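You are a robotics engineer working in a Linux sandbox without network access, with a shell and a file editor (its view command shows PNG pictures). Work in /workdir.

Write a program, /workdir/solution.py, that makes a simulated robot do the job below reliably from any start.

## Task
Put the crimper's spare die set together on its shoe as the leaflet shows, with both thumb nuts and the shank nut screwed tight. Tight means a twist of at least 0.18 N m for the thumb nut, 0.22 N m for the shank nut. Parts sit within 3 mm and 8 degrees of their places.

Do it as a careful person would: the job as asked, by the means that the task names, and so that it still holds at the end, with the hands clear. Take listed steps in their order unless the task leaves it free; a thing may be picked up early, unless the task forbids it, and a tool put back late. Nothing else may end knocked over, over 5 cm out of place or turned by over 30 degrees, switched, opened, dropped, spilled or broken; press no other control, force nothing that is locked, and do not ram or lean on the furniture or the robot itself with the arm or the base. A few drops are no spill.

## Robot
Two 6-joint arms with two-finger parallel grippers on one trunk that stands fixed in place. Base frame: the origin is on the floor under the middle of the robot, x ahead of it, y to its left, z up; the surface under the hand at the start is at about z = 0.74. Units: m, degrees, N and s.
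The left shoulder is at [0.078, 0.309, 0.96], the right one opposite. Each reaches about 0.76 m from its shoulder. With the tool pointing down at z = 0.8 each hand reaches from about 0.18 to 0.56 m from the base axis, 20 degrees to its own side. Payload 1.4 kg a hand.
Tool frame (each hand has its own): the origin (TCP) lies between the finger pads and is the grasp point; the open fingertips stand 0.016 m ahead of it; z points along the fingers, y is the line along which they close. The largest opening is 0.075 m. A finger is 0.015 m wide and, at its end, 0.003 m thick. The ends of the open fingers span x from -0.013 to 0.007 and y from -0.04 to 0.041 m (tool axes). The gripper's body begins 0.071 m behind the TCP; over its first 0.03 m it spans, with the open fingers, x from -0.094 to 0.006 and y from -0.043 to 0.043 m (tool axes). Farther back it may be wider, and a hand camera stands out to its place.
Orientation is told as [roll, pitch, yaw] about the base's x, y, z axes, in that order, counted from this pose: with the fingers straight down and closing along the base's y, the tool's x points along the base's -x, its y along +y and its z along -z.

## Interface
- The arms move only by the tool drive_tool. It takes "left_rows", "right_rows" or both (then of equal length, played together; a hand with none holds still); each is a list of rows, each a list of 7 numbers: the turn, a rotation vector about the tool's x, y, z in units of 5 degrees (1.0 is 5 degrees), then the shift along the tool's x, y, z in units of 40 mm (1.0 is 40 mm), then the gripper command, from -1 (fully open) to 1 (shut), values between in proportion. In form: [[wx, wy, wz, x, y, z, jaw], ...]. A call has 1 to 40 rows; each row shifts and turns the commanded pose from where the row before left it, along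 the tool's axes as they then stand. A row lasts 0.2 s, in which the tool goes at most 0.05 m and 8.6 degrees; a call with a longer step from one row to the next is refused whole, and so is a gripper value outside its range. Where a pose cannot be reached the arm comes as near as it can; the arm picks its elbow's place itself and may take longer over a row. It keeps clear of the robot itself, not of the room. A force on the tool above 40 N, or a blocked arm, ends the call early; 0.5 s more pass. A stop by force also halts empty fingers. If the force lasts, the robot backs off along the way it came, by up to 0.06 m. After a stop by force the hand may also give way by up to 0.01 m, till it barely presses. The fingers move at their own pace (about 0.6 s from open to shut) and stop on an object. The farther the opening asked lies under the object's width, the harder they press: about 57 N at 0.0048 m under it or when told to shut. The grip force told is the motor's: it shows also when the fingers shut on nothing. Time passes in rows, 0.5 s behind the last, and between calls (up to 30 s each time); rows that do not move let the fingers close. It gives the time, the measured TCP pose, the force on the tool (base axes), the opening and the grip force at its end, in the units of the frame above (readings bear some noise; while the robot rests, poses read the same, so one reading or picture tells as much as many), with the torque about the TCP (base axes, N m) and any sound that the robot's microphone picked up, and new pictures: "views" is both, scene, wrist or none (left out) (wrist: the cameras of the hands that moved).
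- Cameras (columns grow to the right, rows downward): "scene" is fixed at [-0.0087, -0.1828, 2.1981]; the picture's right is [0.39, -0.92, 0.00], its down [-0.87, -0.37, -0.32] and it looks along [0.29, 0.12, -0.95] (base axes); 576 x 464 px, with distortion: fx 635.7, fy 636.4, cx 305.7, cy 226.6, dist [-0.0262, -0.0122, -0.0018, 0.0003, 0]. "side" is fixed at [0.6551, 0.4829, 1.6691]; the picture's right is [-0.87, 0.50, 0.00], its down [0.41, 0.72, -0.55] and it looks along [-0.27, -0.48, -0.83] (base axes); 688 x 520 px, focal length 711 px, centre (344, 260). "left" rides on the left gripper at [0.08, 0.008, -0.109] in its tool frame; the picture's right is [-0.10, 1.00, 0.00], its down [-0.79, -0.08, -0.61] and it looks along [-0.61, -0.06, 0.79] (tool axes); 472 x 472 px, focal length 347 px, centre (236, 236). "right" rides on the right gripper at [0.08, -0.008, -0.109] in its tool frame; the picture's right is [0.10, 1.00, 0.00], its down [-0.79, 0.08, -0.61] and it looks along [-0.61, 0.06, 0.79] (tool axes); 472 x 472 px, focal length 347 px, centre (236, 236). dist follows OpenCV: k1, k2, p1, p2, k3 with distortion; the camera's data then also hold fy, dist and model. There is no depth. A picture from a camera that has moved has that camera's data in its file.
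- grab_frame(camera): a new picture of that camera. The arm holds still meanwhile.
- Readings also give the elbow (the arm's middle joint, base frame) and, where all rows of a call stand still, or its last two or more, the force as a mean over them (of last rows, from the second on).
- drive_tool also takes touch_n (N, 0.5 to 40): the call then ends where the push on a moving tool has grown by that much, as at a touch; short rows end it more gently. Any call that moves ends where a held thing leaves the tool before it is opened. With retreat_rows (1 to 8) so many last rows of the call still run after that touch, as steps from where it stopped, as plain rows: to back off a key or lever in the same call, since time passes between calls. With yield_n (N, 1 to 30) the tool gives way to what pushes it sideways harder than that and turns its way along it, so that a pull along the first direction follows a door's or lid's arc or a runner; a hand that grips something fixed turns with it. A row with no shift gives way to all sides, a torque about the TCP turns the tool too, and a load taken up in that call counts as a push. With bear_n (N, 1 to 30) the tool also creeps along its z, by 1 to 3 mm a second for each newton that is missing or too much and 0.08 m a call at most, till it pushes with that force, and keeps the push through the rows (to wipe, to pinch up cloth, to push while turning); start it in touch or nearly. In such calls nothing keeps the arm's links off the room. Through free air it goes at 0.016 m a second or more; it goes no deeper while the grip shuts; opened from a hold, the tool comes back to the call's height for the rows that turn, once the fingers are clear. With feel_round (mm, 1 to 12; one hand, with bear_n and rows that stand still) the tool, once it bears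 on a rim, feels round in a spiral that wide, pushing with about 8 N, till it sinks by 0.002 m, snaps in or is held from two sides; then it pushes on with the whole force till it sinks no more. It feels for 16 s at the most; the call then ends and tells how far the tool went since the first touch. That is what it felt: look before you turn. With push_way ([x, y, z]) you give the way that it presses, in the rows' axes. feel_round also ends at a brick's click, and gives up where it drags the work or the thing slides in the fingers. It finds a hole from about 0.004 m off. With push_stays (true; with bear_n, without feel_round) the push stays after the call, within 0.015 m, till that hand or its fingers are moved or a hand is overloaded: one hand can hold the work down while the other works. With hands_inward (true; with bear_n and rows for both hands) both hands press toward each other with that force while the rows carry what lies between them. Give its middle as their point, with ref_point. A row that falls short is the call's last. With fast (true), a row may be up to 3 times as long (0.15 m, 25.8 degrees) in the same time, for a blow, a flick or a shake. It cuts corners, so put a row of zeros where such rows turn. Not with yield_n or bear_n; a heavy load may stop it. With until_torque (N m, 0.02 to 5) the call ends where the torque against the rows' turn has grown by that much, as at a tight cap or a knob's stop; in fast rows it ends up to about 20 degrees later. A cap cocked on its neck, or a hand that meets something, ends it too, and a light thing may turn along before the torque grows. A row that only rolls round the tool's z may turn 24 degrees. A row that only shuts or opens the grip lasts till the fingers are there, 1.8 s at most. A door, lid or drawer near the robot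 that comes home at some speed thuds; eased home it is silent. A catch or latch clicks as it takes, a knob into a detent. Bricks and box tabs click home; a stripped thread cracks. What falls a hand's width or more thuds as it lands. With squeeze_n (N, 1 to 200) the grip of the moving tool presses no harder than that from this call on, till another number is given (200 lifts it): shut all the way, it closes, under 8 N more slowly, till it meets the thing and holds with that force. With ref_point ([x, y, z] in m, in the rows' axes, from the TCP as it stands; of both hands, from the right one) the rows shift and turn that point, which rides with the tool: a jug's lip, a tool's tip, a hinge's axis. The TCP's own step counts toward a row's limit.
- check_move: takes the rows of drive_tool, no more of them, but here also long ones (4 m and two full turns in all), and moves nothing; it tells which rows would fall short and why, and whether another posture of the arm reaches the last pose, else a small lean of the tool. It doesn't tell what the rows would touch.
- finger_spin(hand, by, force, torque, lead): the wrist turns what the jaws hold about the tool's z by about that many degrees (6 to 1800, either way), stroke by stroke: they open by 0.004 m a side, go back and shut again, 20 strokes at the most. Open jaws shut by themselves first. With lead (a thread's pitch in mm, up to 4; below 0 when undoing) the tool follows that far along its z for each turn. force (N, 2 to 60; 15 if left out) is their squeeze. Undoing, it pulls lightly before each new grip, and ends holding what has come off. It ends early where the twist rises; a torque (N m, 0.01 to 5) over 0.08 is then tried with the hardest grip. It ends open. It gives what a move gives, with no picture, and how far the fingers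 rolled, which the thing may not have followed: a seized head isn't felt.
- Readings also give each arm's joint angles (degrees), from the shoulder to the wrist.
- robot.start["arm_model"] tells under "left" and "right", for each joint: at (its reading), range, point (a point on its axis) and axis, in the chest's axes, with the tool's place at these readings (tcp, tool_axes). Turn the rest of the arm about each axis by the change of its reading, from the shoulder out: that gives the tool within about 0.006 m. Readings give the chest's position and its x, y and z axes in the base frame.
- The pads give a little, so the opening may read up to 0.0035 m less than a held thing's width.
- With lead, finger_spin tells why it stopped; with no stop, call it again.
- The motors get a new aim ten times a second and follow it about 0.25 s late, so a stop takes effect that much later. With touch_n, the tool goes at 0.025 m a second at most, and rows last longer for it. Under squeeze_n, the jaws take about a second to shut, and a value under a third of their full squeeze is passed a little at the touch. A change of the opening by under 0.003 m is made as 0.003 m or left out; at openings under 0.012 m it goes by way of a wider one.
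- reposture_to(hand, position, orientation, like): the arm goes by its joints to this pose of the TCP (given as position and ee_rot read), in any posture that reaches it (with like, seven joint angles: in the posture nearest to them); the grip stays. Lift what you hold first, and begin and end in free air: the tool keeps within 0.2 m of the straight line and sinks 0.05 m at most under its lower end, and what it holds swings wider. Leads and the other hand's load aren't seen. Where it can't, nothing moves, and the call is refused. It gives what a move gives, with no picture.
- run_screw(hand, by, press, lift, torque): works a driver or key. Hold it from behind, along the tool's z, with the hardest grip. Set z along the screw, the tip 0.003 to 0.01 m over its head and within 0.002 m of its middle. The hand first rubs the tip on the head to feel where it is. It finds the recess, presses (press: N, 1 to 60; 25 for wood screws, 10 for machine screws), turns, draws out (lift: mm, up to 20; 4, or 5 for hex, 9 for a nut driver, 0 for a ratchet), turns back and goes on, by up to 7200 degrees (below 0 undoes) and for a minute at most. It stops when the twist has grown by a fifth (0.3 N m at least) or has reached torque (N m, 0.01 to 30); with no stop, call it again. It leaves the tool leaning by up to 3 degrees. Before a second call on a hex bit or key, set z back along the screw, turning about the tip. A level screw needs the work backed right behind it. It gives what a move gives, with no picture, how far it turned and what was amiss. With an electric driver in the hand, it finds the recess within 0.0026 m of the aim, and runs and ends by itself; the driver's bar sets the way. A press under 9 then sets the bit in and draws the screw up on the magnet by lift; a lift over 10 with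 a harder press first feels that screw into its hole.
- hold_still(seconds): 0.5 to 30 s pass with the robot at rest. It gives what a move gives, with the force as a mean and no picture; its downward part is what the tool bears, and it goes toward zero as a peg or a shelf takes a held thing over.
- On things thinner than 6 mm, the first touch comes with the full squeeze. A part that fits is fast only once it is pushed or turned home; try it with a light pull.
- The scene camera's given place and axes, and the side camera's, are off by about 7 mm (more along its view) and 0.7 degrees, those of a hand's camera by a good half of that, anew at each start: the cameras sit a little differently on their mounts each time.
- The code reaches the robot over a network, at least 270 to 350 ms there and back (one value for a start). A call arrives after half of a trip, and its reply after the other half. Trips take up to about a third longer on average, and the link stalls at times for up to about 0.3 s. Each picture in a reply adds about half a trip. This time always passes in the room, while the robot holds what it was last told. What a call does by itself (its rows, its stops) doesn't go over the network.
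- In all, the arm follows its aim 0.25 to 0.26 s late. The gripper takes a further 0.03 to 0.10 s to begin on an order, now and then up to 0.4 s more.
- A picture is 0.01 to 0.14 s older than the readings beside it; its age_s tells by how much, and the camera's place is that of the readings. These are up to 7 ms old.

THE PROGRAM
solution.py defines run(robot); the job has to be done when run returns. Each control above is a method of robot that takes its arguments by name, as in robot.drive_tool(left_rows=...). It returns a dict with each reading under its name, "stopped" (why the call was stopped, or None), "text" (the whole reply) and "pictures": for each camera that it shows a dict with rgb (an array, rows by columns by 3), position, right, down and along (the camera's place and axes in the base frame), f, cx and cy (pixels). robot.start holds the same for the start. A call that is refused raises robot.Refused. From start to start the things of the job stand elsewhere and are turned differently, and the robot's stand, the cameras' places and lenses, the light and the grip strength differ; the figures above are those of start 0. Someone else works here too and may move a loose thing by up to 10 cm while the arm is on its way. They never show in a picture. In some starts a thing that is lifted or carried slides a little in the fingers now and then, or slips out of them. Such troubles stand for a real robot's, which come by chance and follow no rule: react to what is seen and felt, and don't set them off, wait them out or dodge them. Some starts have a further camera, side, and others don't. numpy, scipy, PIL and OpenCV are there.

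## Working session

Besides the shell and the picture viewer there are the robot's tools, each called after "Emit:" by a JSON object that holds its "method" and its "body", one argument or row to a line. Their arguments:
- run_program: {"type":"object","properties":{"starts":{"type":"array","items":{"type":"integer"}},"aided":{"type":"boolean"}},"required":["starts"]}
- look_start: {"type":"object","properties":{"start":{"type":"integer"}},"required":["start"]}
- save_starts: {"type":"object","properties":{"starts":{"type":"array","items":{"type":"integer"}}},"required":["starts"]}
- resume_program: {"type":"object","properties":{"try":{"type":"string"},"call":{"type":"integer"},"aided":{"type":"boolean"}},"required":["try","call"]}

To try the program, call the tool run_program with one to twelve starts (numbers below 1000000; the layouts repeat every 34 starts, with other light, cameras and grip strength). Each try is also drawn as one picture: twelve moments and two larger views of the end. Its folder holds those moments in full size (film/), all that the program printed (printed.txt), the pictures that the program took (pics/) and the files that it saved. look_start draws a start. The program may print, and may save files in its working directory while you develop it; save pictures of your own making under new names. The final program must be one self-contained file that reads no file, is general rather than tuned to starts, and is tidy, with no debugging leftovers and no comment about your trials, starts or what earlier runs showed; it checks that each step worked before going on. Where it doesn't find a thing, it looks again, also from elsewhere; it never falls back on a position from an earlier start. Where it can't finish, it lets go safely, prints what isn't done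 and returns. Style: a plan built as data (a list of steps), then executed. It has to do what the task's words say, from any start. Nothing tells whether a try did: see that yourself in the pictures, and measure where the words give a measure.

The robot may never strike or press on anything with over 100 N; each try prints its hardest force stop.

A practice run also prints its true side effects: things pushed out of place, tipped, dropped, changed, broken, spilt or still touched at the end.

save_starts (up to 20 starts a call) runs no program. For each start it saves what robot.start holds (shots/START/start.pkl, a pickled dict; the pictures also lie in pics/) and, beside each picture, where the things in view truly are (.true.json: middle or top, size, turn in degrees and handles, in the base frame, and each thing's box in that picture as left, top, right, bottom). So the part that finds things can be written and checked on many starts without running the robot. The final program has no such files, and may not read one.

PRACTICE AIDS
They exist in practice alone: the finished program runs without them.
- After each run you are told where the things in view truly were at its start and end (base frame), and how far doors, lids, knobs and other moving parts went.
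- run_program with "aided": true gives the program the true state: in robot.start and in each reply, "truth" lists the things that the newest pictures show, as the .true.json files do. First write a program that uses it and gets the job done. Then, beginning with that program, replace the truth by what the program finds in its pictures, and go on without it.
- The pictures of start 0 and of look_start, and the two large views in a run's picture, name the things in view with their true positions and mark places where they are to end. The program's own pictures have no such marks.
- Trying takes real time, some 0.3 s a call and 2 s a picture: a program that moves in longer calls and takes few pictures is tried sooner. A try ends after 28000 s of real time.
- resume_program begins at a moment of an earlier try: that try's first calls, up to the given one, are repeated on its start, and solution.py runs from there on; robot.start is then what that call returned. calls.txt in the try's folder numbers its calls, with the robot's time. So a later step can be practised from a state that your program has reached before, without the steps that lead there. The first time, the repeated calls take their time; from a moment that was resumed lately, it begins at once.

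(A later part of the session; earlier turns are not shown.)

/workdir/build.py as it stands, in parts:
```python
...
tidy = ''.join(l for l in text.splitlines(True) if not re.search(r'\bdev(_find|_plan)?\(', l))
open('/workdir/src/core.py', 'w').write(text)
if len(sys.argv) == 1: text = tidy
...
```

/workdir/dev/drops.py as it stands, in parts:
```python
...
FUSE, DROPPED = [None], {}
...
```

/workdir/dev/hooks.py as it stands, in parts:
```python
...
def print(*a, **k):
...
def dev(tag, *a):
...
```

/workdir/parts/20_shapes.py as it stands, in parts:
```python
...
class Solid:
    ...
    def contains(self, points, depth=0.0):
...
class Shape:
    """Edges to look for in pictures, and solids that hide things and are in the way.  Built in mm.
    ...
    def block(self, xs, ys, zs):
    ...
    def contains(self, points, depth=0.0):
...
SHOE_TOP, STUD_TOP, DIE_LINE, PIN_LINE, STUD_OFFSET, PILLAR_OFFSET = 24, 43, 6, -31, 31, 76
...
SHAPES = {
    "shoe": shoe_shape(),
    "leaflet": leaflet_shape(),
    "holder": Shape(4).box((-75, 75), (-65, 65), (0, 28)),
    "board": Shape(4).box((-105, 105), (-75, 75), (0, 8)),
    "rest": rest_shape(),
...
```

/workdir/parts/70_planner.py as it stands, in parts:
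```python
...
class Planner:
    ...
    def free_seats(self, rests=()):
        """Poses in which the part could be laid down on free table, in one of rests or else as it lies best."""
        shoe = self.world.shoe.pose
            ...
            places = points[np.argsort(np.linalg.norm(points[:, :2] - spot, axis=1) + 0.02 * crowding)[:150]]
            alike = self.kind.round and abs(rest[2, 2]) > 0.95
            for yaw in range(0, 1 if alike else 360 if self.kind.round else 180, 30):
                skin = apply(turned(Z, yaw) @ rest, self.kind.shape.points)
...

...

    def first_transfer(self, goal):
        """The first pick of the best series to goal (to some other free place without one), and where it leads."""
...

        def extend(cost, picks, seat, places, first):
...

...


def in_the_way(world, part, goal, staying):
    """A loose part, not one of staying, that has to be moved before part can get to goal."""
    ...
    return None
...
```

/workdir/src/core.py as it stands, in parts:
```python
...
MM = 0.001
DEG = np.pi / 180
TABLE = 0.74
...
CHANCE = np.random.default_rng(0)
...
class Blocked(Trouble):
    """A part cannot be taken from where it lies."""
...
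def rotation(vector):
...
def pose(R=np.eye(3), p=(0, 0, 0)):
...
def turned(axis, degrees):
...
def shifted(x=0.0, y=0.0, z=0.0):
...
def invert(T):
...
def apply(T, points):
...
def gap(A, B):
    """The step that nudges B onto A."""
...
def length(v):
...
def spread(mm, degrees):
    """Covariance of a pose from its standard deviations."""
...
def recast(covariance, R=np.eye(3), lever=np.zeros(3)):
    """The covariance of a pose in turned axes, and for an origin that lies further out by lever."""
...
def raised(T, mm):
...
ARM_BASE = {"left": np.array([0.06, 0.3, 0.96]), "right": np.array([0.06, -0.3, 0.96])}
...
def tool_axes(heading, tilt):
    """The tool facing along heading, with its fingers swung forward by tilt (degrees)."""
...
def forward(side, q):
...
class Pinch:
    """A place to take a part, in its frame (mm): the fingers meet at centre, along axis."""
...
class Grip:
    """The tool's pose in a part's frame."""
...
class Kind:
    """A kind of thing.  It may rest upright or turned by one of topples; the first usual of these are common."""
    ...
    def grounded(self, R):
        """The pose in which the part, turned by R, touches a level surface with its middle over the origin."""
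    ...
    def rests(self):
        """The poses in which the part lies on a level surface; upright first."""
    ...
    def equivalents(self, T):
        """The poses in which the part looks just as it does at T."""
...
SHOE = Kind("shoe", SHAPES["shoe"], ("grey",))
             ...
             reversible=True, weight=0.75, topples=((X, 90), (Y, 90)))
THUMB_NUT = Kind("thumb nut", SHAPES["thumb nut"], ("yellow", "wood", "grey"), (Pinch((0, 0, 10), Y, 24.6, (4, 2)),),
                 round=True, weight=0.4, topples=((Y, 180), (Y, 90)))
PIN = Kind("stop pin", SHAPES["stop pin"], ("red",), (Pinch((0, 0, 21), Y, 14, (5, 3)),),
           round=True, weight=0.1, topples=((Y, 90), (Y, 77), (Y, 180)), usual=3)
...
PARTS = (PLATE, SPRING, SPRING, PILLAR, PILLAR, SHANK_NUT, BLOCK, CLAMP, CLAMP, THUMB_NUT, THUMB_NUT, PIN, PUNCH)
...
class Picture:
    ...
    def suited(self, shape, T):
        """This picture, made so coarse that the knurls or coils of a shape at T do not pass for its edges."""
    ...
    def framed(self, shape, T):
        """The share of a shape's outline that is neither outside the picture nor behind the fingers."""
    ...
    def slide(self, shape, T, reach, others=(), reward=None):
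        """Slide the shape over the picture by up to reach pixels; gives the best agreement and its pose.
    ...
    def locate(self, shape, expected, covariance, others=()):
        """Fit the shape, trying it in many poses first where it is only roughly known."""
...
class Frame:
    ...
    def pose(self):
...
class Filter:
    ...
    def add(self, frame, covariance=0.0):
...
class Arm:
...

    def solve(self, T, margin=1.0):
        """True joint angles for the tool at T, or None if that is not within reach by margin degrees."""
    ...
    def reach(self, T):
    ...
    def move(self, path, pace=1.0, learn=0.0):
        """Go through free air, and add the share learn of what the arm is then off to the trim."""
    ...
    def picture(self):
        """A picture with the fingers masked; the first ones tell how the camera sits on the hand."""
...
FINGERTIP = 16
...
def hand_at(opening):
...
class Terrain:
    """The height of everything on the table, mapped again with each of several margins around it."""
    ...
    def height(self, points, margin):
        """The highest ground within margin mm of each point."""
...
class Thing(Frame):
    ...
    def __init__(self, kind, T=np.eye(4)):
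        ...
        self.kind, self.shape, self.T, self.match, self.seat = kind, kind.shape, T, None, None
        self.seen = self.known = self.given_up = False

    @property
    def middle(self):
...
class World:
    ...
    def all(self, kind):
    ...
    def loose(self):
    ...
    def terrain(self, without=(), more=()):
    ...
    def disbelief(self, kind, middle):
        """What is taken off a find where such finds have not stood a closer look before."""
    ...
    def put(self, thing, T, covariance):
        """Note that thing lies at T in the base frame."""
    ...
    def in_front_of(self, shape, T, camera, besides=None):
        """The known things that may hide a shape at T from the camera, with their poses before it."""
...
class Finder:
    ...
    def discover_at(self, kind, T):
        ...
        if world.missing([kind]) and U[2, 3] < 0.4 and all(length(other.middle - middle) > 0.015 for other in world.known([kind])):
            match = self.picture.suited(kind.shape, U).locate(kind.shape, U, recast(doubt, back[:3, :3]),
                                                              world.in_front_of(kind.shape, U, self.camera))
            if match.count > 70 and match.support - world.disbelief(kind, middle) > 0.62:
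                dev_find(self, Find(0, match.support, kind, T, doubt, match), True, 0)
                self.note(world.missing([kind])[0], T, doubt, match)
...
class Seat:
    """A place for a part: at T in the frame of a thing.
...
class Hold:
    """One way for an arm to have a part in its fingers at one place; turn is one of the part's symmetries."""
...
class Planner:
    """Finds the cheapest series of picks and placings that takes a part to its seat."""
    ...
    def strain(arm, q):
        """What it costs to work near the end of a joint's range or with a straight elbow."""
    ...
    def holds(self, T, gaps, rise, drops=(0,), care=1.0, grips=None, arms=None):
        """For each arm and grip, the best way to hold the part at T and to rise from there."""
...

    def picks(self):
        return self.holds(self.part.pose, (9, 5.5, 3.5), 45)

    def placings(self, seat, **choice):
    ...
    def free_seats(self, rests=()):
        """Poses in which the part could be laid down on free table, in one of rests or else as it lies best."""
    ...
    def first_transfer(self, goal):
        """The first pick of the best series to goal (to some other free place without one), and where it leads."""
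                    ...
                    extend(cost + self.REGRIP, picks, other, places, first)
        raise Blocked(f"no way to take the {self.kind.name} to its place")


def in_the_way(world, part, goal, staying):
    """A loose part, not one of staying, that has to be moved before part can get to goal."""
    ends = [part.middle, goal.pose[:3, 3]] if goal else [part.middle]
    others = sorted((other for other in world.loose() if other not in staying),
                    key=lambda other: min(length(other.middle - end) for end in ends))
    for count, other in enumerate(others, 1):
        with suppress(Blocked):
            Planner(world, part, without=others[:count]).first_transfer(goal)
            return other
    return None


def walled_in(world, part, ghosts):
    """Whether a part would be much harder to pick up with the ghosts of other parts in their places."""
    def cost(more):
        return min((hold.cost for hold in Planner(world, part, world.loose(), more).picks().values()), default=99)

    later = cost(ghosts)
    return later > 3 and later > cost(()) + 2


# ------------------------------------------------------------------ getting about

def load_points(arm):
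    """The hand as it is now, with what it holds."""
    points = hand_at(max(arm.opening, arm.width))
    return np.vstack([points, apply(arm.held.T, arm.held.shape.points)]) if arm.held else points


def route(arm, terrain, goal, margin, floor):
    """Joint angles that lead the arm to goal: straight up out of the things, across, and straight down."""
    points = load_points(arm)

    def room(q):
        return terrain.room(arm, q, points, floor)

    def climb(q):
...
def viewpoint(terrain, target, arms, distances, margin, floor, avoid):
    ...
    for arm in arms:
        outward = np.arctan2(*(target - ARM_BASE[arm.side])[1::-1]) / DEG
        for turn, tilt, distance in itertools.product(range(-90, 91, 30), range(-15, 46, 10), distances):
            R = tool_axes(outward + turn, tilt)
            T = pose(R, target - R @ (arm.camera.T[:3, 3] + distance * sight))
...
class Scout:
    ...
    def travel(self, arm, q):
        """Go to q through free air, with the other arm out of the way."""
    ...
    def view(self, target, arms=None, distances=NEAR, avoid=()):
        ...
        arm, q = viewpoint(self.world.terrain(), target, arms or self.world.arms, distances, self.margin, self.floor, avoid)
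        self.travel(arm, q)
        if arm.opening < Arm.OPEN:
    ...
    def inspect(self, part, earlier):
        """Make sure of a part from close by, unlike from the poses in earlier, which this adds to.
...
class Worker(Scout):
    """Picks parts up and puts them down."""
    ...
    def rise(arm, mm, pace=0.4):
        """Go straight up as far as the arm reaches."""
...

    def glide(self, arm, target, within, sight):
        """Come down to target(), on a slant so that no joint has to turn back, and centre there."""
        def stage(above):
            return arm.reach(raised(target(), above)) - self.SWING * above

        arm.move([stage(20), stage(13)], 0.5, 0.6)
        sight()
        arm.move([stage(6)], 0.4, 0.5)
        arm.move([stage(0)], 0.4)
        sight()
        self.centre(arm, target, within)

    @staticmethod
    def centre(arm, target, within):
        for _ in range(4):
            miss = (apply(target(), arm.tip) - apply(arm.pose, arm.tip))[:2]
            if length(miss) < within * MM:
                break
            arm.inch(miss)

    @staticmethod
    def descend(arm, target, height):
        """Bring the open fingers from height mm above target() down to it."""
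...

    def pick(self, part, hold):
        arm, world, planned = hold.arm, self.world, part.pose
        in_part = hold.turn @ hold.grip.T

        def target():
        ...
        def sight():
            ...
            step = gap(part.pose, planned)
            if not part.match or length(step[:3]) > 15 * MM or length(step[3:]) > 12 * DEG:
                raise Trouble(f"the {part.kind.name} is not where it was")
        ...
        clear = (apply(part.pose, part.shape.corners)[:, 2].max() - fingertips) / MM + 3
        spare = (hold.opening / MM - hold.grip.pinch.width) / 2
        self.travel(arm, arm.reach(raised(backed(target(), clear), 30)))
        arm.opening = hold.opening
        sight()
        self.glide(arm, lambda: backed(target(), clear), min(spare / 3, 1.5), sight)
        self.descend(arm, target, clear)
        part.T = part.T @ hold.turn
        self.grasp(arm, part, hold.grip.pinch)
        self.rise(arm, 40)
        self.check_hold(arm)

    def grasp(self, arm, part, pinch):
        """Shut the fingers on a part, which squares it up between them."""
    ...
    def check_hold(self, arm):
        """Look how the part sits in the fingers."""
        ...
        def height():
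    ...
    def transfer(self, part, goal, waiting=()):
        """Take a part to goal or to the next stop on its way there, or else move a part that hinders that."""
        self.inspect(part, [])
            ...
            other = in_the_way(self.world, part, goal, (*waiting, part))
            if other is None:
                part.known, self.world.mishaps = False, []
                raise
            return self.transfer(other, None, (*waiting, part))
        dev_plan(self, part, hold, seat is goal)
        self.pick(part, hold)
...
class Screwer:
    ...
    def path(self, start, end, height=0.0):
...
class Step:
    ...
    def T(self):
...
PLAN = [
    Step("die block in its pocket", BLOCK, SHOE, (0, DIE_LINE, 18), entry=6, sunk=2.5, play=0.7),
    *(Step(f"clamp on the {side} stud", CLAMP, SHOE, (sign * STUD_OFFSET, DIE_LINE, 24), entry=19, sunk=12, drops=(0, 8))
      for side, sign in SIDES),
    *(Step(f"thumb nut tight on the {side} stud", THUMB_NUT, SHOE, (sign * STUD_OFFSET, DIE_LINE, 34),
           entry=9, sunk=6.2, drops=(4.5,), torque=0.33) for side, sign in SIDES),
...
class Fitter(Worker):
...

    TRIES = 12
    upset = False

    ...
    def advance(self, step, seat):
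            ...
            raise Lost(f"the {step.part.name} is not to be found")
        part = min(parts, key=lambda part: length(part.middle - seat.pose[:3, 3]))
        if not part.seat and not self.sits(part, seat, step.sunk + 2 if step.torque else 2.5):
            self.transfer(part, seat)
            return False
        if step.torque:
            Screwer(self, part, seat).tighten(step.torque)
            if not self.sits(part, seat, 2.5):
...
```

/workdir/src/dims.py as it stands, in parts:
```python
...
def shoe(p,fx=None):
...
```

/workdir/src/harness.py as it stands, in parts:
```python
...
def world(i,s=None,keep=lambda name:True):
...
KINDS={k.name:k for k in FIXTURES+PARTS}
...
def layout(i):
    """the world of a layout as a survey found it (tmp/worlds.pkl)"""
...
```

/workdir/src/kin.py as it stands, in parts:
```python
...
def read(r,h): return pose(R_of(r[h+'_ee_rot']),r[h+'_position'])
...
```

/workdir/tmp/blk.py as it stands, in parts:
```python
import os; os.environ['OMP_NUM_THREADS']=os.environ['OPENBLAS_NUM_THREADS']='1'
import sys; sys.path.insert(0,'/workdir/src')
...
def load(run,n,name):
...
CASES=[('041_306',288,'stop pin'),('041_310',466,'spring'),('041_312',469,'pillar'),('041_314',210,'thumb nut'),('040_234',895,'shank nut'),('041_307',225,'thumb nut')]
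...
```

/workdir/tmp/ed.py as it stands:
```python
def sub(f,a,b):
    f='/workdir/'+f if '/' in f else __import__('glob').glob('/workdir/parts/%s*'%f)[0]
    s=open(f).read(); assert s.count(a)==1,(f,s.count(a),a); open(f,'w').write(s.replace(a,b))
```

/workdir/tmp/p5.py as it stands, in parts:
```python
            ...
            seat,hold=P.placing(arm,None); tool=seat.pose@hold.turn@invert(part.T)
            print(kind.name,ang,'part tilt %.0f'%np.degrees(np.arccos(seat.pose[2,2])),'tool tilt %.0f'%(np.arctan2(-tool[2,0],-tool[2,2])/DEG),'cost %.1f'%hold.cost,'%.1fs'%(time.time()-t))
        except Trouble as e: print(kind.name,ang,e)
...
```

View /workdir/tmp/m.png

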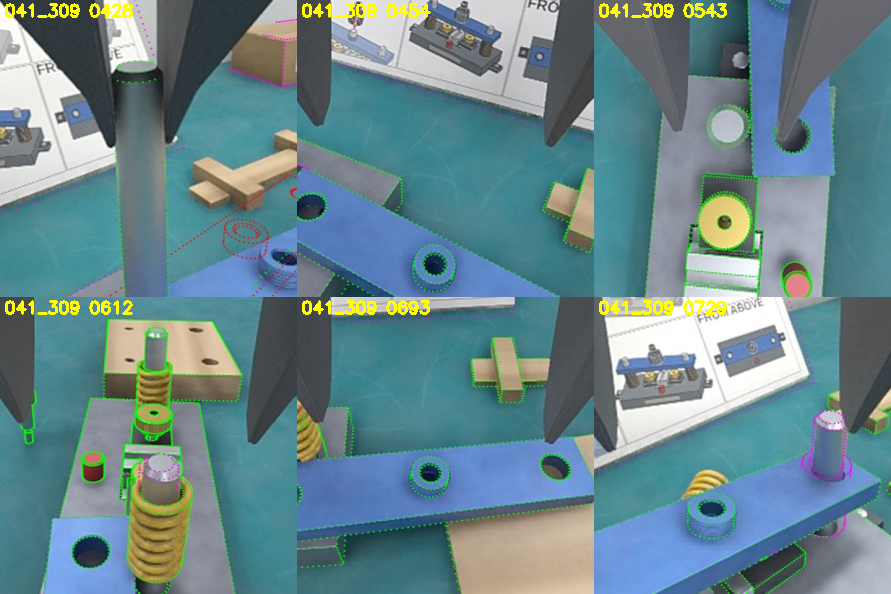

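```bash
cd /workdir && cp -r parts tmp/parts_041 && python - <<'E'
import sys; sys.path.insert(0,'tmp')
from ed import sub
sub('25','''THUMB_NUT = Kind("thumb nut", SHAPES["thumb nut"], ("yellow", "wood", "grey"), (Pinch((0, 0, 10), Y, 24.6, (4, 2)),),
''','''THUMB_NUT = Kind("thumb nut", SHAPES["thumb nut"], ("yellow", "wood", "grey"),
                 (Pinch((0, 0, 10), Y, 24.6, (4, 2)), Pinch((0, 0, 7), Y, 24.6, (2.5,), 3.0)),
''')
sub('70','''        raise Blocked(f"no way to take the {self.kind.name} to its place")
''','''        raise Blocked(f"no way to take the {self.kind.name} to its place")

    def slides(self, points):
        """Shifts that the part is free to make, with how cramped and how hard to reach they leave it."""
        for angle, far in itertools.product(range(0, 360, 20), (0.012, 0.025, 0.05)):
            shift = rotation(Z * angle * DEG) @ X * far
            swept, end = np.vstack([points + shift * share for share in (0.6, 0.8, 1)]), points + shift
            if (self.terrain.height(swept, 2) < swept[:, 2] + 4 * MM).all():
                near = sum(self.terrain.height(end, margin).max() > end[:, 2].min() + 4 * MM for margin in Terrain.MARGINS)
                out = min(length((end.mean(axis=0) - base)[:2]) for base in ARM_BASE.values())
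                yield near + 80 * max(out - 0.5, 0.28 - end[:, 0].min(), 0) - 20 * far + CHANCE.random(), shift

    def shove(self):
        """A hold that puts the shut fingers beside the part, and the shift by which they then push it."""
        points, hand = apply(self.part.pose, self.kind.shape.points), hand_at(0.0)
        crowded, options = self.world.terrain(), []
        for (cost, shift), lean in itertools.product(sorted(self.slides(points), key=lambda slide: slide[0]), (0, 1)):
            if options and cost > min(hold.cost for hold, _ in options):
                break
            way, behind = shift / length(shift), points @ shift / length(shift)
            aim = points[behind < behind.min() + 6 * MM].mean(axis=0) if lean else points.mean(axis=0)
            aim = aim + way * (behind.min() - aim @ way)
            aim[2] = points[:, 2].min() + 4.5 * MM
            for arm, turn, tilt, roll in itertools.product(self.world.arms, (-40, 0, 40), (5, 25, 40, 55), (0, -90, 90)):
                R = tool_axes(outward(arm, aim) + turn, tilt) @ rotation(Z * roll * DEG)
                tip = hand[np.argsort(hand @ R[2])[:6]] @ R.T
                touch = pose(R, aim - np.r_[tip[:, :2].mean(axis=0), tip[0, 2]])
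                for back in (0.008, 0.013, 0.02):
                    tools = [shifted(*step) @ touch for step in np.linspace(-way * back, shift - way * 5 * MM, 6)]
                    qs = [arm.solve(tool, 3) for tool in (*tools, raised(tools[0], 45))]
                    room = all(q is not None for q in qs) and crowded.room(arm, qs[0], hand)
                    if room and all(self.terrain.room(arm, q, hand) for q in qs[1:]):
                        total = cost + lean + self.CRAMPED.get(room, 0) + tilt / 40 + self.strain(arm, qs[0])
                        grip = Grip(invert(self.part.pose) @ tools[0], None, 0.0)
                        options.append((Hold(total, arm, grip, np.eye(4), 0.0, 0), gap(tools[-1], tools[0])[:3]))
        if not options:
            raise Blocked(f"the {self.kind.name} can be neither taken nor pushed")
        return min(options, key=lambda option: option[0].cost)
''')
sub('75','''        outward = np.arctan2(*(target - ARM_BASE[arm.side])[1::-1]) / DEG
''','')
sub('75','tool_axes(outward + turn, tilt)','tool_axes(arm.bearing(target) + turn, tilt)')
sub('70','tool_axes(outward(arm, aim) + turn, tilt)','tool_axes(arm.bearing(aim) + turn, tilt)')
sub('50','''    def solve(self, T, margin=1.0):''','''    def bearing(self, point):
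        return np.arctan2(*(point - ARM_BASE[self.side])[1::-1]) / DEG

    def solve(self, T, margin=1.0):''')
E
python build.py dev/hooks.py
cat > tmp/shv.py <<'E'
import sys; sys.path.insert(0,'/workdir/tmp')
from blk import *
for c in CASES:
    w,part,seat=load(*c); print(c,np.round(part.middle,3),np.round(part.pose[:3,2],2),flush=True)
    for k in range(6):
        t=time.time(); P=Planner(w,part); picks=P.picks()
        if picks and k: print('   picks',len(picks),round(min(h.cost for h in picks.values()),1)); break
        try: h,shift=P.shove()
        except Blocked as e: print('   ',e,len(list(P.slides(apply(part.pose,part.shape.points))))); break
        tool=part.pose@h.grip.T
        print('   picks',len(picks),'shove',h.arm.side,'cost %.1f'%h.cost,'at',np.round(apply(tool,Z*.016)-part.middle,3),'tool z',np.round(tool[:3,2],2),'y',np.round(tool[:3,1],2),'by',np.round(shift,3),'%.0fs'%(time.time()-t),flush=True)
        w.put(part,shifted(*shift*(1-.005/length(shift)))@part.pose,spread(1,1))
E
timeout 550 python tmp/shv.py
```

```text
('041_306', 288, 'stop pin') [ 0.42  -0.058  0.771] [0.52 0.85 0.  ]
   picks 0 shove left cost 2.0 at [ 0.106 -0.07   0.004] tool z [ 0.6  -0.56 -0.57] y [ 0.68  0.73 -0.  ] by [-0.041 -0.034  0.   ] 4s
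   picks 48 1.5
('041_310', 466, 'spring') [0.646 0.032 0.753] [ 0.91  0.42 -0.02]
   picks 0 shove left cost 17.4 at [ 0.012  0.04  -0.004] tool z [ 0.59 -0.25 -0.77] y [0.39 0.92 0.  ] by [-0.007 -0.039  0.   ] 4s
   picks 6 2.0
('041_312', 469, 'pillar') [0.666 0.047 0.748] [-0.25 -0.97  0.  ]
   picks 0 shove right cost 13.7 at [ 0.003 -0.057 -0.002] tool z [ 0.57  0.29 -0.77] y [0.68 0.34 0.64] by [-0.029  0.05   0.   ] 2s
   picks 0 shove left cost 9.5 at [ 0.012 -0.053 -0.002] tool z [ 0.59 -0.25 -0.77] y [-0.7   0.3  -0.64] by [-0.009  0.052  0.   ] 2s
   picks 0 shove left cost 9.9 at [-0.007  0.056 -0.002] tool z [ 0.41 -0.08 -0.91] y [-0.89  0.18 -0.42] by [ 0.003 -0.015  0.   ] 6s
   picks 0 shove left cost 9.5 at [ 0.014 -0.054  0.001] tool z [ 0.6  -0.22 -0.77] y [0.35 0.94 0.  ] by [-0.003  0.015  0.   ] 4s
   picks 0 shove left cost 9.5 at [-0.005 -0.061  0.001] tool z [ 0.6  -0.22 -0.77] y [0.34 0.94 0.  ] by [0.003 0.02  0.   ] 5s
   picks 0 shove left cost 9.3 at [ 0.011 -0.048 -0.002] tool z [ 0.4  -0.13 -0.91] y [-0.86  0.28 -0.42] by [-0.009  0.052  0.   ] 5s
('041_314', 210, 'thumb nut') [ 0.555 -0.244  0.746] [ 0. -0. -1.]
   picks 20 shove right cost 4.2 at [ 0.003 -0.019  0.   ] tool z [ 0.42  0.04 -0.91] y [-0.09  1.    0.  ] by [0.003 0.015 0.   ] 3s
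   picks 20 3.0
('040_234', 895, 'shank nut') [ 0.544 -0.143  0.756] [ 0.91 -0.02 -0.41]
   picks 9 shove right cost 5.0 at [-0.039  0.003 -0.011] tool z [ 0.08  0.03 -1.  ] y [0.94 0.32 0.09] by [0.058 0.    0.   ] 1s
   picks 3 3.0
('041_307', 225, 'thumb nut') [0.359 0.161 0.747] [ 0.  0. -1.]
   picks 34 shove left cost 0.4 at [ 0.006 -0.026 -0.002] tool z [ 0.03 -0.08 -1.  ] y [ 0.92  0.4  -0.  ] by [-0.009  0.052  0.   ] 7s
   picks 30 2.7
```

```bash
cd /workdir && python - <<'E'
import sys; sys.path.insert(0,'tmp')
from ed import sub
s=open('parts/70_planner.py').read()
a=s.index('    def slides(self'); b=s.index('def in_the_way')
s=s[:a].rstrip('\n')+'''


class Shover(Planner):
    """Plans to push a part that no grip suits to where it has more room and is nearer to an arm."""

    SHUT_HAND, SHUT_TIP = hand_at(0.0), np.array([(x, y, FINGERTIP) for x in (-7, 7) for y in (-3, 3)]) * MM

    def __init__(self, world, part):
        super().__init__(world, part)
        self.points, self.crowded = apply(part.pose, part.shape.points), world.terrain()

    def slides(self):
        """The shifts that the part is free to make, each with what it costs."""
        for angle, far in itertools.product(range(0, 360, 20), (0.012, 0.025, 0.05)):
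            shift = rotation(Z * angle * DEG) @ X * far
            swept, end = np.vstack([self.points + shift * share for share in (0.6, 0.8, 1)]), self.points + shift
            if (self.terrain.height(swept, 2) < swept[:, 2] + 4 * MM).all():
                near = sum(self.terrain.height(end, margin).max() > end[:, 2].min() + 4 * MM for margin in Terrain.MARGINS)
                out = min(length((end.mean(axis=0) - base)[:2]) for base in ARM_BASE.values())
                yield near + 80 * max(out - 0.48, 0.28 - end[:, 0].min(), 0) - 30 * far + CHANCE.random(), shift

    def pushes(self, cost, shift):
        """Holds with the shut fingers behind the part's middle or its rear end, each with its push for that shift."""
        way = shift / length(shift)
        rear = (self.points @ way).min()
        for extra, points in enumerate((self.points, self.points[self.points @ way < rear + 6 * MM])):
            aim = np.r_[points.mean(axis=0)[:2], self.points[:, 2].min() + 4.5 * MM]
            aim += way * (rear - aim @ way)
            for arm, turn, tilt, roll, back in itertools.product(self.world.arms, (-40, 0, 40), (5, 25, 37, 50),
                                                                 (0, -90, 90), (0.008, 0.013, 0.02)):
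                R = tool_axes(arm.bearing(aim) + turn, tilt) @ rotation(Z * roll * DEG)
                tip = self.SHUT_TIP @ R.T
                touch = pose(R, aim - np.r_[tip[:, :2].mean(axis=0), tip[:, 2].min()])
                tools = [shifted(*step) @ touch for step in np.linspace(-way * back, shift - way * 5 * MM, 6)]
                qs = [arm.solve(tool, 3) for tool in (*tools, raised(tools[0], 45))]
                room = all(q is not None for q in qs) and self.crowded.room(arm, qs[0], self.SHUT_HAND)
                if room and all(self.terrain.room(arm, q, self.SHUT_HAND) for q in qs[1:]):
                    total = cost + extra + self.CRAMPED.get(room, 0) + tilt / 40 + self.strain(arm, qs[0])
                    grip = Grip(invert(self.part.pose) @ tools[0], None, 0.0)
                    yield Hold(total, arm, grip, np.eye(4), 0.0, 0), gap(tools[-1], tools[0])[:3]

    def best(self):
        options = []
        for cost, shift in sorted(self.slides(), key=lambda slide: slide[0]):
            if all(cost < hold.cost for hold, _ in options):
                options += self.pushes(cost, shift)
        if not options:
            raise Blocked(f"the {self.kind.name} can be neither taken nor pushed")
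        return min(options, key=lambda option: option[0].cost)


'''+s[b:]
open('parts/70_planner.py','w').write(s)

sub('80','''    def pick(self, part, hold):
        arm, world, planned = hold.arm, self.world, part.pose
        in_part = hold.turn @ hold.grip.T
''','''    def approach(self, part, hold, within):
        """Bring the hand down to a hold, guided by pictures; fingers that are shut may hide the part."""
        arm, world, planned = hold.arm, self.world, part.pose
        in_part = hold.turn @ hold.grip.T
''')
sub('80','''            if not part.match or length(step[:3])''','''            if hold.opening and not part.match or length(step[:3])''')
sub('80','''        spare = (hold.opening / MM - hold.grip.pinch.width) / 2
        self.travel(''','''        self.travel(''')
sub('80','''min(spare / 3, 1.5), sight)
        self.descend(arm, target, clear)
        part.T = part.T @ hold.turn
        self.grasp(arm, part, hold.grip.pinch)
        self.rise(arm, 40)
        self.check_hold(arm)
''','''within, sight)
        self.descend(arm, target, clear)

    def pick(self, part, hold):
        self.approach(part, hold, min((hold.opening / MM - hold.grip.pinch.width) / 6, 1.5))
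        part.T = part.T @ hold.turn
        self.grasp(hold.arm, part, hold.grip.pinch)
        self.rise(hold.arm, 40)
        self.check_hold(hold.arm)

    def shove(self, part):
        hold, push = Shover(self.world, part).best()
        dev('\\nSHOVE', part.kind.name, hold.arm.side, part.middle * 1000, 'by', push / MM, 'cost', float(hold.cost))
        arm, arm.opening = hold.arm, hold.opening
        self.approach(part, hold, 1.0)
        start = forward(arm.side, arm.wanted)
        arm.move([arm.reach(shifted(*push * share) @ start) for share in np.linspace(0, 1, 6)[1:]], 0.2)
        self.world.put(part, shifted(*push) @ part.pose, spread(10, 10))
        self.rise(arm, 40)
''')
sub('80','''        """Take a part to goal or to the next stop on its way there, or else move a part that hinders that."""''','''        """Take a part to goal or to the next stop on its way there.

        If that cannot be, a part that hinders it is moved, or else it is looked at afresh and then pushed.
        """''')
sub('80','''            if other is None:
                part.known, self.world.mishaps = False, []
                raise
            return self.transfer(other, None, (*waiting, part))
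''','''            if other:
                return self.transfer(other, None, (*waiting, part))
            if not self.world.mishaps:
                self.shove(part)
            part.known, self.world.mishaps = False, []
            return
''')
sub('90','''        part = min(parts, key=lambda part: length(part.middle - seat.pose[:3, 3]))
''','''        part = min(parts, key=lambda part: length(part.middle - seat.pose[:3, 3]))
        for other in self.world.loose():
            if other is not part and self.OVER_SHOE.contains(apply(other.T, other.shape.points)).any():
                self.transfer(other, None)
                return False
''')
sub('90','''    TRIES = 12
''','''    TRIES = 16
    OVER_SHOE = Shape(9).block((-97, 97), (-43, 43), (SHOE_TOP, 150))
''')
sub('65','''            match = self.picture.suited(kind.shape, U).locate(kind.shape, U, recast(doubt, back[:3, :3]),
                                                              world.in_front_of(kind.shape, U, self.camera))
            if match.count > 70 and match.support - world.disbelief(kind, middle) > 0.62:''','''            match = self.picture.suited(kind.shape, U).locate(kind.shape, U, recast(doubt, back[:3, :3]),
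                                                              world.in_front_of(kind.shape, U, self.camera))
            if (match.count > 70 and match.support - world.disbelief(kind, middle) > 0.62
                    and self.picture.framed(kind.shape, match.T) > 0.75):''')
E
python build.py dev/hooks.py; sed -i 's/P.shove()/Shover(w,part).best()/; s/len(list(P.slides(apply(part.pose,part.shape.points))))/0/' tmp/shv.py; timeout 550 python tmp/shv.py
```

```text
('041_306', 288, 'stop pin') [ 0.42  -0.058  0.771] [0.52 0.85 0.  ]
   picks 0 shove right cost 3.1 at [-0.002 -0.033 -0.002] tool z [ 0.09 -0.01 -1.  ] y [-0.99  0.12 -0.09] by [-0.011  0.064  0.   ] 4s
   picks 54 1.5
('041_310', 466, 'spring') [0.646 0.032 0.753] [ 0.91  0.42 -0.02]
   picks 0 shove right cost 14.9 at [ 0.006 -0.037 -0.007] tool z [ 0.53  0.28 -0.8 ] y [0.7  0.38 0.6 ] by [-0.011  0.064  0.   ] 2s
   picks 0 shove left cost 13.6 at [ 0.007  0.042 -0.007] tool z [ 0.4  -0.13 -0.91] y [-0.86  0.28 -0.42] by [-0.011 -0.064  0.   ] 4s
   picks 0 shove right cost 15.2 at [-0.008 -0.042 -0.004] tool z [ 0.53  0.29 -0.8 ] y [-0.48  0.88  0.  ] by [0.005 0.027 0.   ] 5s
   picks 0 shove left cost 14.2 at [ 0.005  0.03  -0.004] tool z [ 0.56 -0.22 -0.8 ] y [0.37 0.93 0.  ] by [-0.003 -0.015  0.   ] 4s
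   picks 0 shove left cost 14.5 at [-0.007  0.037 -0.007] tool z [ 0.39 -0.17 -0.91] y [-0.83  0.35 -0.42] by [ 0.005 -0.027  0.   ] 4s
   picks 4 4.4
('041_312', 469, 'pillar') [0.666 0.047 0.748] [-0.25 -0.97  0.  ]
   picks 0 shove right cost 16.6 at [ 0.    -0.058 -0.002] tool z [ 0.54  0.27 -0.8 ] y [0.71 0.36 0.6 ] by [-0.029  0.05   0.   ] 3s
   picks 0 shove left cost 10.2 at [ 0.01  -0.057 -0.002] tool z [ 0.55 -0.24 -0.8 ] y [-0.73  0.31 -0.6 ] by [-0.01   0.057  0.   ] 1s
   picks 0 shove left cost 10.8 at [-0.01  -0.059  0.001] tool z [ 0.57 -0.2  -0.8 ] y [0.34 0.94 0.  ] by [0.003 0.02  0.   ] 6s
   picks 0 shove left cost 10.4 at [ 0.01   0.059 -0.002] tool z [ 0.42 -0.07 -0.91] y [-0.89  0.14 -0.42] by [-0.003 -0.02   0.   ] 6s
   picks 0 shove left cost 10.6 at [-0.01  -0.059  0.001] tool z [ 0.57 -0.2  -0.8 ] y [0.34 0.94 0.  ] by [0.006 0.032 0.   ] 6s
   picks 0 shove left cost 9.7 at [ 0.009 -0.052 -0.002] tool z [ 0.41 -0.12 -0.91] y [-0.87  0.26 -0.42] by [-0.009  0.052  0.   ] 4s
('041_314', 210, 'thumb nut') [ 0.555 -0.244  0.746] [ 0. -0. -1.]
   picks 20 shove right cost 5.4 at [-0.004 -0.02   0.   ] tool z [ 0.42  0.04 -0.91] y [-0.09  1.    0.  ] by [0.003 0.015 0.   ] 3s
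   picks 20 3.0
('040_234', 895, 'shank nut') [ 0.544 -0.143  0.756] [ 0.91 -0.02 -0.41]
   picks 9 shove right cost 6.3 at [-0.039 -0.    -0.011] tool z [ 0.08  0.03 -1.  ] y [0.94 0.32 0.09] by [0.058 0.    0.   ] 2s
   picks 3 3.0
('041_307', 225, 'thumb nut') [0.359 0.161 0.747] [ 0.  0. -1.]
   picks 34 shove left cost -0.0 at [ 0.019 -0.007 -0.002] tool z [ 0.08 -0.04 -1.  ] y [ 0.9  -0.42  0.09] by [-0.05   0.018  0.   ] 7s
   picks 42 2.7
```

```bash
cd /workdir && python - <<'E'
import sys; sys.path.insert(0,'tmp')
from ed import sub
sub('70','''        """The shifts that the part is free to make, each with what it costs."""
        for angle, far in itertools.product(range(0, 360, 20), (0.012, 0.025, 0.05)):''','''        """The shifts that the part is free to make, each with what it costs; undoing the last push costs extra."""
        for angle, far in itertools.product(range(0, 360, 20), (0.012, 0.025, 0.05, 0.08)):''')
sub('70','''                yield near + 80 * max(out - 0.48, 0.28 - end[:, 0].min(), 0) - 30 * far + CHANCE.random(), shift''','''                awkward = 80 * max(out - 0.48, 0.28 - end[:, 0].min(), 0)
                yield near + awkward + 6 * (shift @ self.part.pushed < 0) - 30 * far + CHANCE.random(), shift''')
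sub('70','''            if all(cost < hold.cost for hold, _ in options):
                options += self.pushes(cost, shift)
        if not options:
            raise Blocked(f"the {self.kind.name} can be neither taken nor pushed")
        return min(options, key=lambda option: option[0].cost)
''','''            pushes = list(self.pushes(shift)) if all(cost < option[0] for option in options) else []
            if pushes and not self.picks(shifted(*shift)):
                cost += 5
            options += [(cost + hold.cost, hold, push) for hold, push in pushes]
        if not options:
            raise Blocked(f"the {self.kind.name} can be neither taken nor pushed")
        return min(options, key=lambda option: option[0])[1:]
''')
sub('70','def pushes(self, cost, shift):','def pushes(self, shift):')
sub('70','total = cost + extra + self.CRAMPED','cost = extra + self.CRAMPED')
sub('70','yield Hold(total, arm, grip, np.eye(4)','yield Hold(cost, arm, grip, np.eye(4)')
sub('70','''    def picks(self):
        return self.holds(self.part.pose, (9''','''    def picks(self, moved=np.eye(4)):
        return self.holds(moved @ self.part.pose, (9''')
sub('60','''        self.seen = self.known = self.given_up = False
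''','''        self.seen = self.known = self.given_up = False
        self.pushed = np.zeros(3)
''')
sub('80','''        hold, push = Shover(self.world, part).best()
        dev('\\nSHOVE', part.kind.name, hold.arm.side, part.middle * 1000, 'by', push / MM,''','''        hold, part.pushed = Shover(self.world, part).best()
        dev('\\nSHOVE', part.kind.name, hold.arm.side, part.middle * 1000, 'by', part.pushed / MM,''')
sub('80','shifted(*push * share)','shifted(*part.pushed * share)')
sub('80','shifted(*push) @ part.pose','shifted(*part.pushed) @ part.pose')
sub('tmp/shv.py','        tool=part.pose','        part.pushed=shift; tool=part.pose')
E
python build.py dev/hooks.py; (timeout 550 python tmp/shv.py > tmp/shv.txt &) 
cat > tmp/chains.py <<'E'
"""every kind in every rest on open table: is there a chain to its seat?"""
import os; os.environ['OMP_NUM_THREADS']=os.environ['OPENBLAS_NUM_THREADS']='1'
import sys; sys.path.insert(0,'/workdir/src')
from harness import *
names=sys.argv[2:]
for kind in dict.fromkeys(PARTS):
    if names and kind.name not in names: continue
    f,w=layout(int(sys.argv[1])); places={SHOE:w.shoe.pose}
    for step in PLAN:
        if step.part is kind: break
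        t=next(t for t in w.all(step.part) if not t.seat); places[step.part]=places[step.on]@step.T; w.put(t,places[step.part],spread(.3,.1)); t.seat=True
    seat=Seat(w.all(step.on)[0], step.T, step.entry, step.sunk, step.drops, step.play); part=w.all(kind)[0]
    for k,rest in enumerate(kind.rests):
        if not k: continue
        s=next(iter(Planner(w,part).free_seats([turned(Z,40)@rest]))); w.put(part,s.pose,spread(.3,.1)); t=time.time(); out=[]
        for n in range(5):
            try: h,se=Planner(w,part).first_transfer(seat)
            except Blocked: out.append('BLOCKED'); break
            out.append('%s %.1f ->%s'%(h.arm.side,h.cost,'seat' if se is seat else round(np.degrees(np.arccos(se.pose[2,2])))))
            if se is seat: break
            w.put(part,se.pose,spread(.3,.1))
        print(kind.name,kind.topples[k-1][1],out,'%.0fs'%(time.time()-t),flush=True)
E
timeout 570 python tmp/chains.py 0 "thumb nut" "stop pin" punch "shank nut"; cat tmp/shv.txt
```

```text
shank nut 91 ['left 1.4 ->seat'] 34s
shank nut 114 ['right 0.3 ->91', 'right 1.5 ->seat'] 68s
shank nut 180 ['right 2.0 ->91', 'right 1.7 ->seat'] 68s
thumb nut 180 ['BLOCKED'] 23s
thumb nut 90 ['left 1.2 ->seat'] 34s
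stop pin 90 ['left 5.1 ->0', 'left 1.0 ->seat'] 15s
stop pin 77 ['left 2.8 ->0', 'right 0.3 ->seat'] 15s
stop pin 180 ['BLOCKED'] 21s
punch 82 ['left 2.1 ->seat'] 13s
punch 180 ['BLOCKED'] 22s
('041_306', 288, 'stop pin') [ 0.42  -0.058  0.771] [0.52 0.85 0.  ]
   picks 0 shove right cost 2.3 at [-0.002 -0.033 -0.002] tool z [ 0.09 -0.01 -1.  ] y [-0.99  0.12 -0.09] by [-0.016  0.094  0.   ] 5s
   picks 134 1.6
('041_310', 466, 'spring') [0.646 0.032 0.753] [ 0.91  0.42 -0.02]
   picks 0 shove left cost 3.4 at [ 0.018  0.032 -0.007] tool z [ 0.56 -0.23 -0.8 ] y [-0.74  0.31 -0.6 ] by [-0.016 -0.029  0.   ] 5s
   picks 6 1.9
('041_312', 469, 'pillar') [0.666 0.047 0.748] [-0.25 -0.97  0.  ]
   picks 0 shove right cost 2.5 at [ 0.009 -0.052 -0.001] tool z [ 0.69  0.34 -0.64] y [0.58 0.28 0.77] by [-0.009  0.052  0.   ] 5s
   picks 0 shove left cost 2.6 at [ 0.01  -0.057 -0.002] tool z [ 0.56 -0.23 -0.8 ] y [-0.74  0.3  -0.6 ] by [-0.015  0.087  0.   ] 4s
   picks 0 shove left cost 2.1 at [ 0.023 -0.039 -0.002] tool z [ 0.58 -0.15 -0.8 ] y [-0.77  0.2  -0.6 ] by [-0.041  0.072  0.   ] 4s
   picks 0 shove left cost 2.1 at [-0.012 -0.066  0.001] tool z [ 0.38 -0.47 -0.8 ] y [0.77 0.63 0.  ] by [0.016 0.094 0.   ] 5s
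   picks 1 9.6
('041_314', 210, 'thumb nut') [ 0.555 -0.244  0.746] [ 0. -0. -1.]
   picks 20 shove right cost 1.8 at [ 0.004 -0.02   0.   ] tool z [ 0.42  0.04 -0.91] y [-0.09  1.    0.  ] by [-0.003  0.015  0.   ] 13s
   picks 20 3.0
('040_234', 895, 'shank nut') [ 0.544 -0.143  0.756] [ 0.91 -0.02 -0.41]
   picks 9 shove right cost 0.5 at [-0.039 -0.    -0.011] tool z [ 0.08  0.03 -1.  ] y [0.94 0.32 0.09] by [0.058 0.    0.   ] 2s
   picks 3 3.0
('041_307', 225, 'thumb nut') [0.359 0.161 0.747] [ 0.  0. -1.]
   picks 34 shove left cost 1.3 at [ 0.006  0.032 -0.002] tool z [ 0.04 -0.08 -1.  ] y [ 0.89  0.46 -0.  ] by [-0.016 -0.094  0.   ] 29s
   picks 45 2.7
```

```bash
cd /workdir && cat > tmp/nutflip.py <<'E'
import os; os.environ['OMP_NUM_THREADS']=os.environ['OPENBLAS_NUM_THREADS']='1'
import sys; sys.path.insert(0,'/workdir/src')
from harness import *
f,w=layout(0); kind=KINDS[sys.argv[1]]; part=w.all(kind)[0]
def tilt(T): return round(np.arctan2(-T[2,0],-T[2,2])/DEG)
P=Planner(w,part)
for ang in map(int,sys.argv[2:]):
    rest=kind.grounded(rotation(Y*ang*DEG)); ts=set()
    for s in P.free_seats([rest]):
        for h in P.placings(s).values(): ts.add((tilt(s.pose@h.turn@h.grip.T),h.grip.pinch.centre[2]))
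    for z in {z for _,z in ts}: print(ang,'pinch z',z,min(t for t,y in ts if y==z),max(t for t,y in ts if y==z))
E
timeout 500 python tmp/nutflip.py "thumb nut" 180 90 102
```

```text
180 pinch z 10 0 0
180 pinch z 7 -20 55
90 pinch z 10 -40 55
90 pinch z 7 -35 55
102 pinch z 10 -38 57
102 pinch z 7 -38 57
```

```bash
cd /workdir && python - <<'E'
import sys; sys.path.insert(0,'tmp')
from ed import sub
sub('25','''Pinch((0, 0, 7), Y, 24.6, (2.5,), 3.0)),
                 round=True, weight=0.4, topples=((Y, 180), (Y, 90)))''','''Pinch((0, 0, 7), Y, 24.6, (2.5,), 5.0)),
                 round=True, weight=0.4, topples=((Y, 102), (Y, 90), (Y, 180)))''')
sub('25','''(Pinch((0, 0, 21), Y, 14, (5, 3)),),''','''(Pinch((0, 0, 21), Y, 14, (5, 3)), Pinch((0, 0, 17), Y, 14, (3,), 5.0)),''')
sub('25','''(Pinch((0, 0, 42), Y, 16, (4, 2)),),''','''(Pinch((0, 0, 42), Y, 16, (4, 2)), Pinch((0, 0, 30), Y, 9.8, (2.5,), 5.0)),''')
sub('25','''    """A kind of thing.  It may rest upright or turned by one of topples; the first usual of these are common."""''','''    """A kind of thing.  It may rest upright or turned by one of topples; the first usual of these are common.

    Between two grips a round part may be laid down as in its first topple.
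    """''')
E
python build.py dev/hooks.py; (timeout 570 python tmp/chains.py 3 "die block" clamp pillar spring > tmp/ch2.txt &) ; timeout 570 python tmp/chains.py 0 "thumb nut" "stop pin" punch; cat tmp/ch2.txt
```

```text
thumb nut 102 ['left 0.4 ->102', 'left 1.5 ->seat'] 54s
thumb nut 90 ['left 1.2 ->seat'] 24s
thumb nut 180 ['left 4.9 ->102', 'left 0.2 ->102', 'left 1.6 ->seat'] 78s
stop pin 90 ['left 5.1 ->0', 'left 1.0 ->seat'] 29s
stop pin 77 ['left 2.8 ->0', 'right 0.3 ->seat'] 26s
stop pin 180 ['BLOCKED'] 37s
punch 82 ['left 2.1 ->seat'] 14s
punch 180 ['BLOCKED'] 28s
spring 90 ['left 2.6 ->seat'] 31s
pillar 90 ['left 3.2 ->seat'] 27s
die block 90 ['right 1.8 ->seat'] 9s
die block 180 ['BLOCKED'] 14s
die block 114 ['BLOCKED'] 13s
clamp 90 ['right 3.4 ->0', 'left 2.1 ->seat'] 48s
clamp 90 ['left 1.8 ->seat'] 26s
```

```bash
cd /workdir && python - <<'E'
import sys; sys.path.insert(0,'tmp')
from ed import sub
sub('25','topples=((Y, 102), (Y, 90), (Y, 180)))','topples=((Y, 90), (Y, 180)))')
sub('70','''            alike = self.kind.round and abs(rest[2, 2]) > 0.95
            for yaw in range(0, 1 if alike else 360 if self.kind.round else 180, 30):''','''            for yaw in range(0, 360 if abs(rest[2, 2]) < 0.95 else 1 if self.kind.round else 180, 30):''')
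sub('70','''    def first_transfer(self, goal):''','''    def tumbles(self):
        """Free seats in which the part is turned as far toward upright as one grip allows, to settle as it will."""
        R = self.kind.equivalents(self.part.pose)[0][:3, :3]
        for axis, angle in itertools.product((X, Y), (-80, -60, 60, 80)):
            U = R @ rotation(axis * angle * DEG)
            if U[2, 2] > R[2, 2] + 0.4 and any(pinch.axis @ axis > 0.99 for pinch in self.kind.pinches):
                yield from self.free_seats([self.kind.grounded(U)])

    def first_transfer(self, goal):''')
sub('70','''        raise Blocked(f"no way to take the {self.kind.name} to its place")
''','''        for seat in self.tumbles() if stops else ():
            extend(-15 * seat.pose[2, 2], self.picks(), seat, self.placings(seat), None)
        if queue:
            return queue[0][3]
        raise Blocked(f"no way to take the {self.kind.name} to its place")
''')
s=open('parts/70_planner.py').read()
a=s.index('    def first_transfer'); b=s.index('class Shover')
print(s[a:b])
E
```

```text
    def first_transfer(self, goal):
        """The first pick of the best series to goal (to some other free place without one), and where it leads."""
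        picks, last = self.picks(), self.placings(goal) if goal else {}
        queue, order = [], itertools.count()

        def extend(cost, picks, seat, places, first):
            keys = [key for key in picks if key in places]
            if keys:
                key = min(keys, key=lambda key: picks[key].cost + places[key].cost)
                heapq.heappush(queue, (cost + picks[key].cost + places[key].cost, next(order), seat,
                                       first or (picks[key], seat)))

        extend(0.0, picks, goal, last, None)
        if queue and queue[0][0] < min(hold.cost for hold in picks.values()) + self.REGRIP + 1:
            return queue[0][3]
        stops = self.stops(picks, 0.0 if goal else 0.08) if picks and (last or not goal) else {}
        for seat, places in stops.items():
            extend(self.REGRIP, picks, seat, places, None)
        while queue:
            cost, _, seat, first = heapq.heappop(queue)
            if seat is goal or not goal:
                return first
            if seat in stops:
                picks = stops.pop(seat)
                extend(cost, picks, goal, last, first)
                for other, places in stops.items():
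                    extend(cost + self.REGRIP, picks, other, places, first)
        for seat in self.tumbles() if stops else ():
            extend(-15 * seat.pose[2, 2], self.picks(), seat, self.placings(seat), None)
        if queue:
            return queue[0][3]
        raise Blocked(f"no way to take the {self.kind.name} to its place")
```

```bash
cd /workdir && python - <<'E'
import sys; sys.path.insert(0,'tmp')
from ed import sub
sub('70','''        stops = self.stops(picks, 0.0 if goal else 0.08) if picks and (last or not goal) else {}
''','''        hopeful = picks and (last or not goal)
        stops = self.stops(picks, 0.0 if goal else 0.08) if hopeful else {}
''')
sub('70','''                picks = stops.pop(seat)
                extend(cost, picks, goal, last, first)
                for other, places in stops.items():
                    extend(cost + self.REGRIP, picks, other, places, first)
        for seat in self.tumbles() if stops else ():
            extend(-15 * seat.pose[2, 2], self.picks(), seat, self.placings(seat), None)
        if queue:
            return queue[0][3]
        raise Blocked(f"no way to take the {self.kind.name} to its place")
''','''                regrips = stops.pop(seat)
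                extend(cost, regrips, goal, last, first)
                for other, places in stops.items():
                    extend(cost + self.REGRIP, regrips, other, places, first)
        for seat in self.tumbles() if hopeful else ():
            extend(-15 * seat.pose[2, 2], picks, seat, self.placings(seat), None)
        if not queue:
            raise Blocked(f"no way to take the {self.kind.name} to its place")
        return queue[0][3]
''')
sub('tmp/chains.py','''            w.put(part,se.pose,spread(.3,.1))''','''            a=np.degrees(np.arccos(se.pose[2,2]))
            if not kind.round and 5<a<60: U=kind.rests[0]
            elif not kind.round and 60<a<135: U=kind.grounded(se.pose[:3,:3]@rotation(Y*(114-a)*DEG*np.sign(-se.pose[2,0]))) if abs(se.pose[2,1])<.5 else kind.grounded(se.pose[:3,:3])
            elif kind.round and 30<a<150: U=kind.rests[1]
            else: U=kind.grounded(se.pose[:3,:3])
            w.put(part,shifted(*apply(se.pose,kind.middle)[:2],TABLE)@U,spread(.3,.1))''')
sub('tmp/chains.py','''        if not k: continue''','''        if not k or kind.topples[k-1][1]<100: continue''')
E
python build.py dev/hooks.py; (timeout 570 python tmp/chains.py 3 "die block" punch > tmp/ch2.txt &) ; timeout 570 python tmp/chains.py 0 "thumb nut" "stop pin"; sleep 20; cat tmp/ch2.txt
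```

```text
thumb nut 180 ['left 9.3 ->90', 'left 1.2 ->seat'] 53s
stop pin 180 ['left 3.0 ->120', 'right 1.5 ->90', 'right 1.5 ->90', 'right 1.5 ->90', 'right 1.5 ->90'] 170s
die block 180 ['left 1.6 ->100', 'right 1.4 ->34', 'left 1.5 ->seat'] 105s
die block 114 ['left 0.5 ->54', 'left 1.3 ->seat'] 50s
```

```bash
cd /workdir && cat tmp/ch2.txt; cat > dev/shoves.py <<'E'
# ---- every dropped part is shoved once
SHOVED = set()
_transfer = Worker.transfer
def transfer(self, part, goal, waiting=()):
    if DROPPED.get(part) and part not in SHOVED:
        SHOVED.add(part); self.inspect(part, []); self.shove(part); part.known = False
        return
    return _transfer(self, part, goal, waiting)
Worker.transfer = transfer
E
python build.py dev/hooks.py dev/drops.py dev/shoves.py; pkill -f chains.py
```

```text
die block 180 ['left 1.6 ->100', 'right 1.4 ->34', 'left 1.5 ->seat'] 105s
die block 114 ['left 0.5 ->54', 'left 1.3 ->seat'] 50s
punch 180 ['right 4.0 ->100', 'right 1.8 ->seat'] 100s
```

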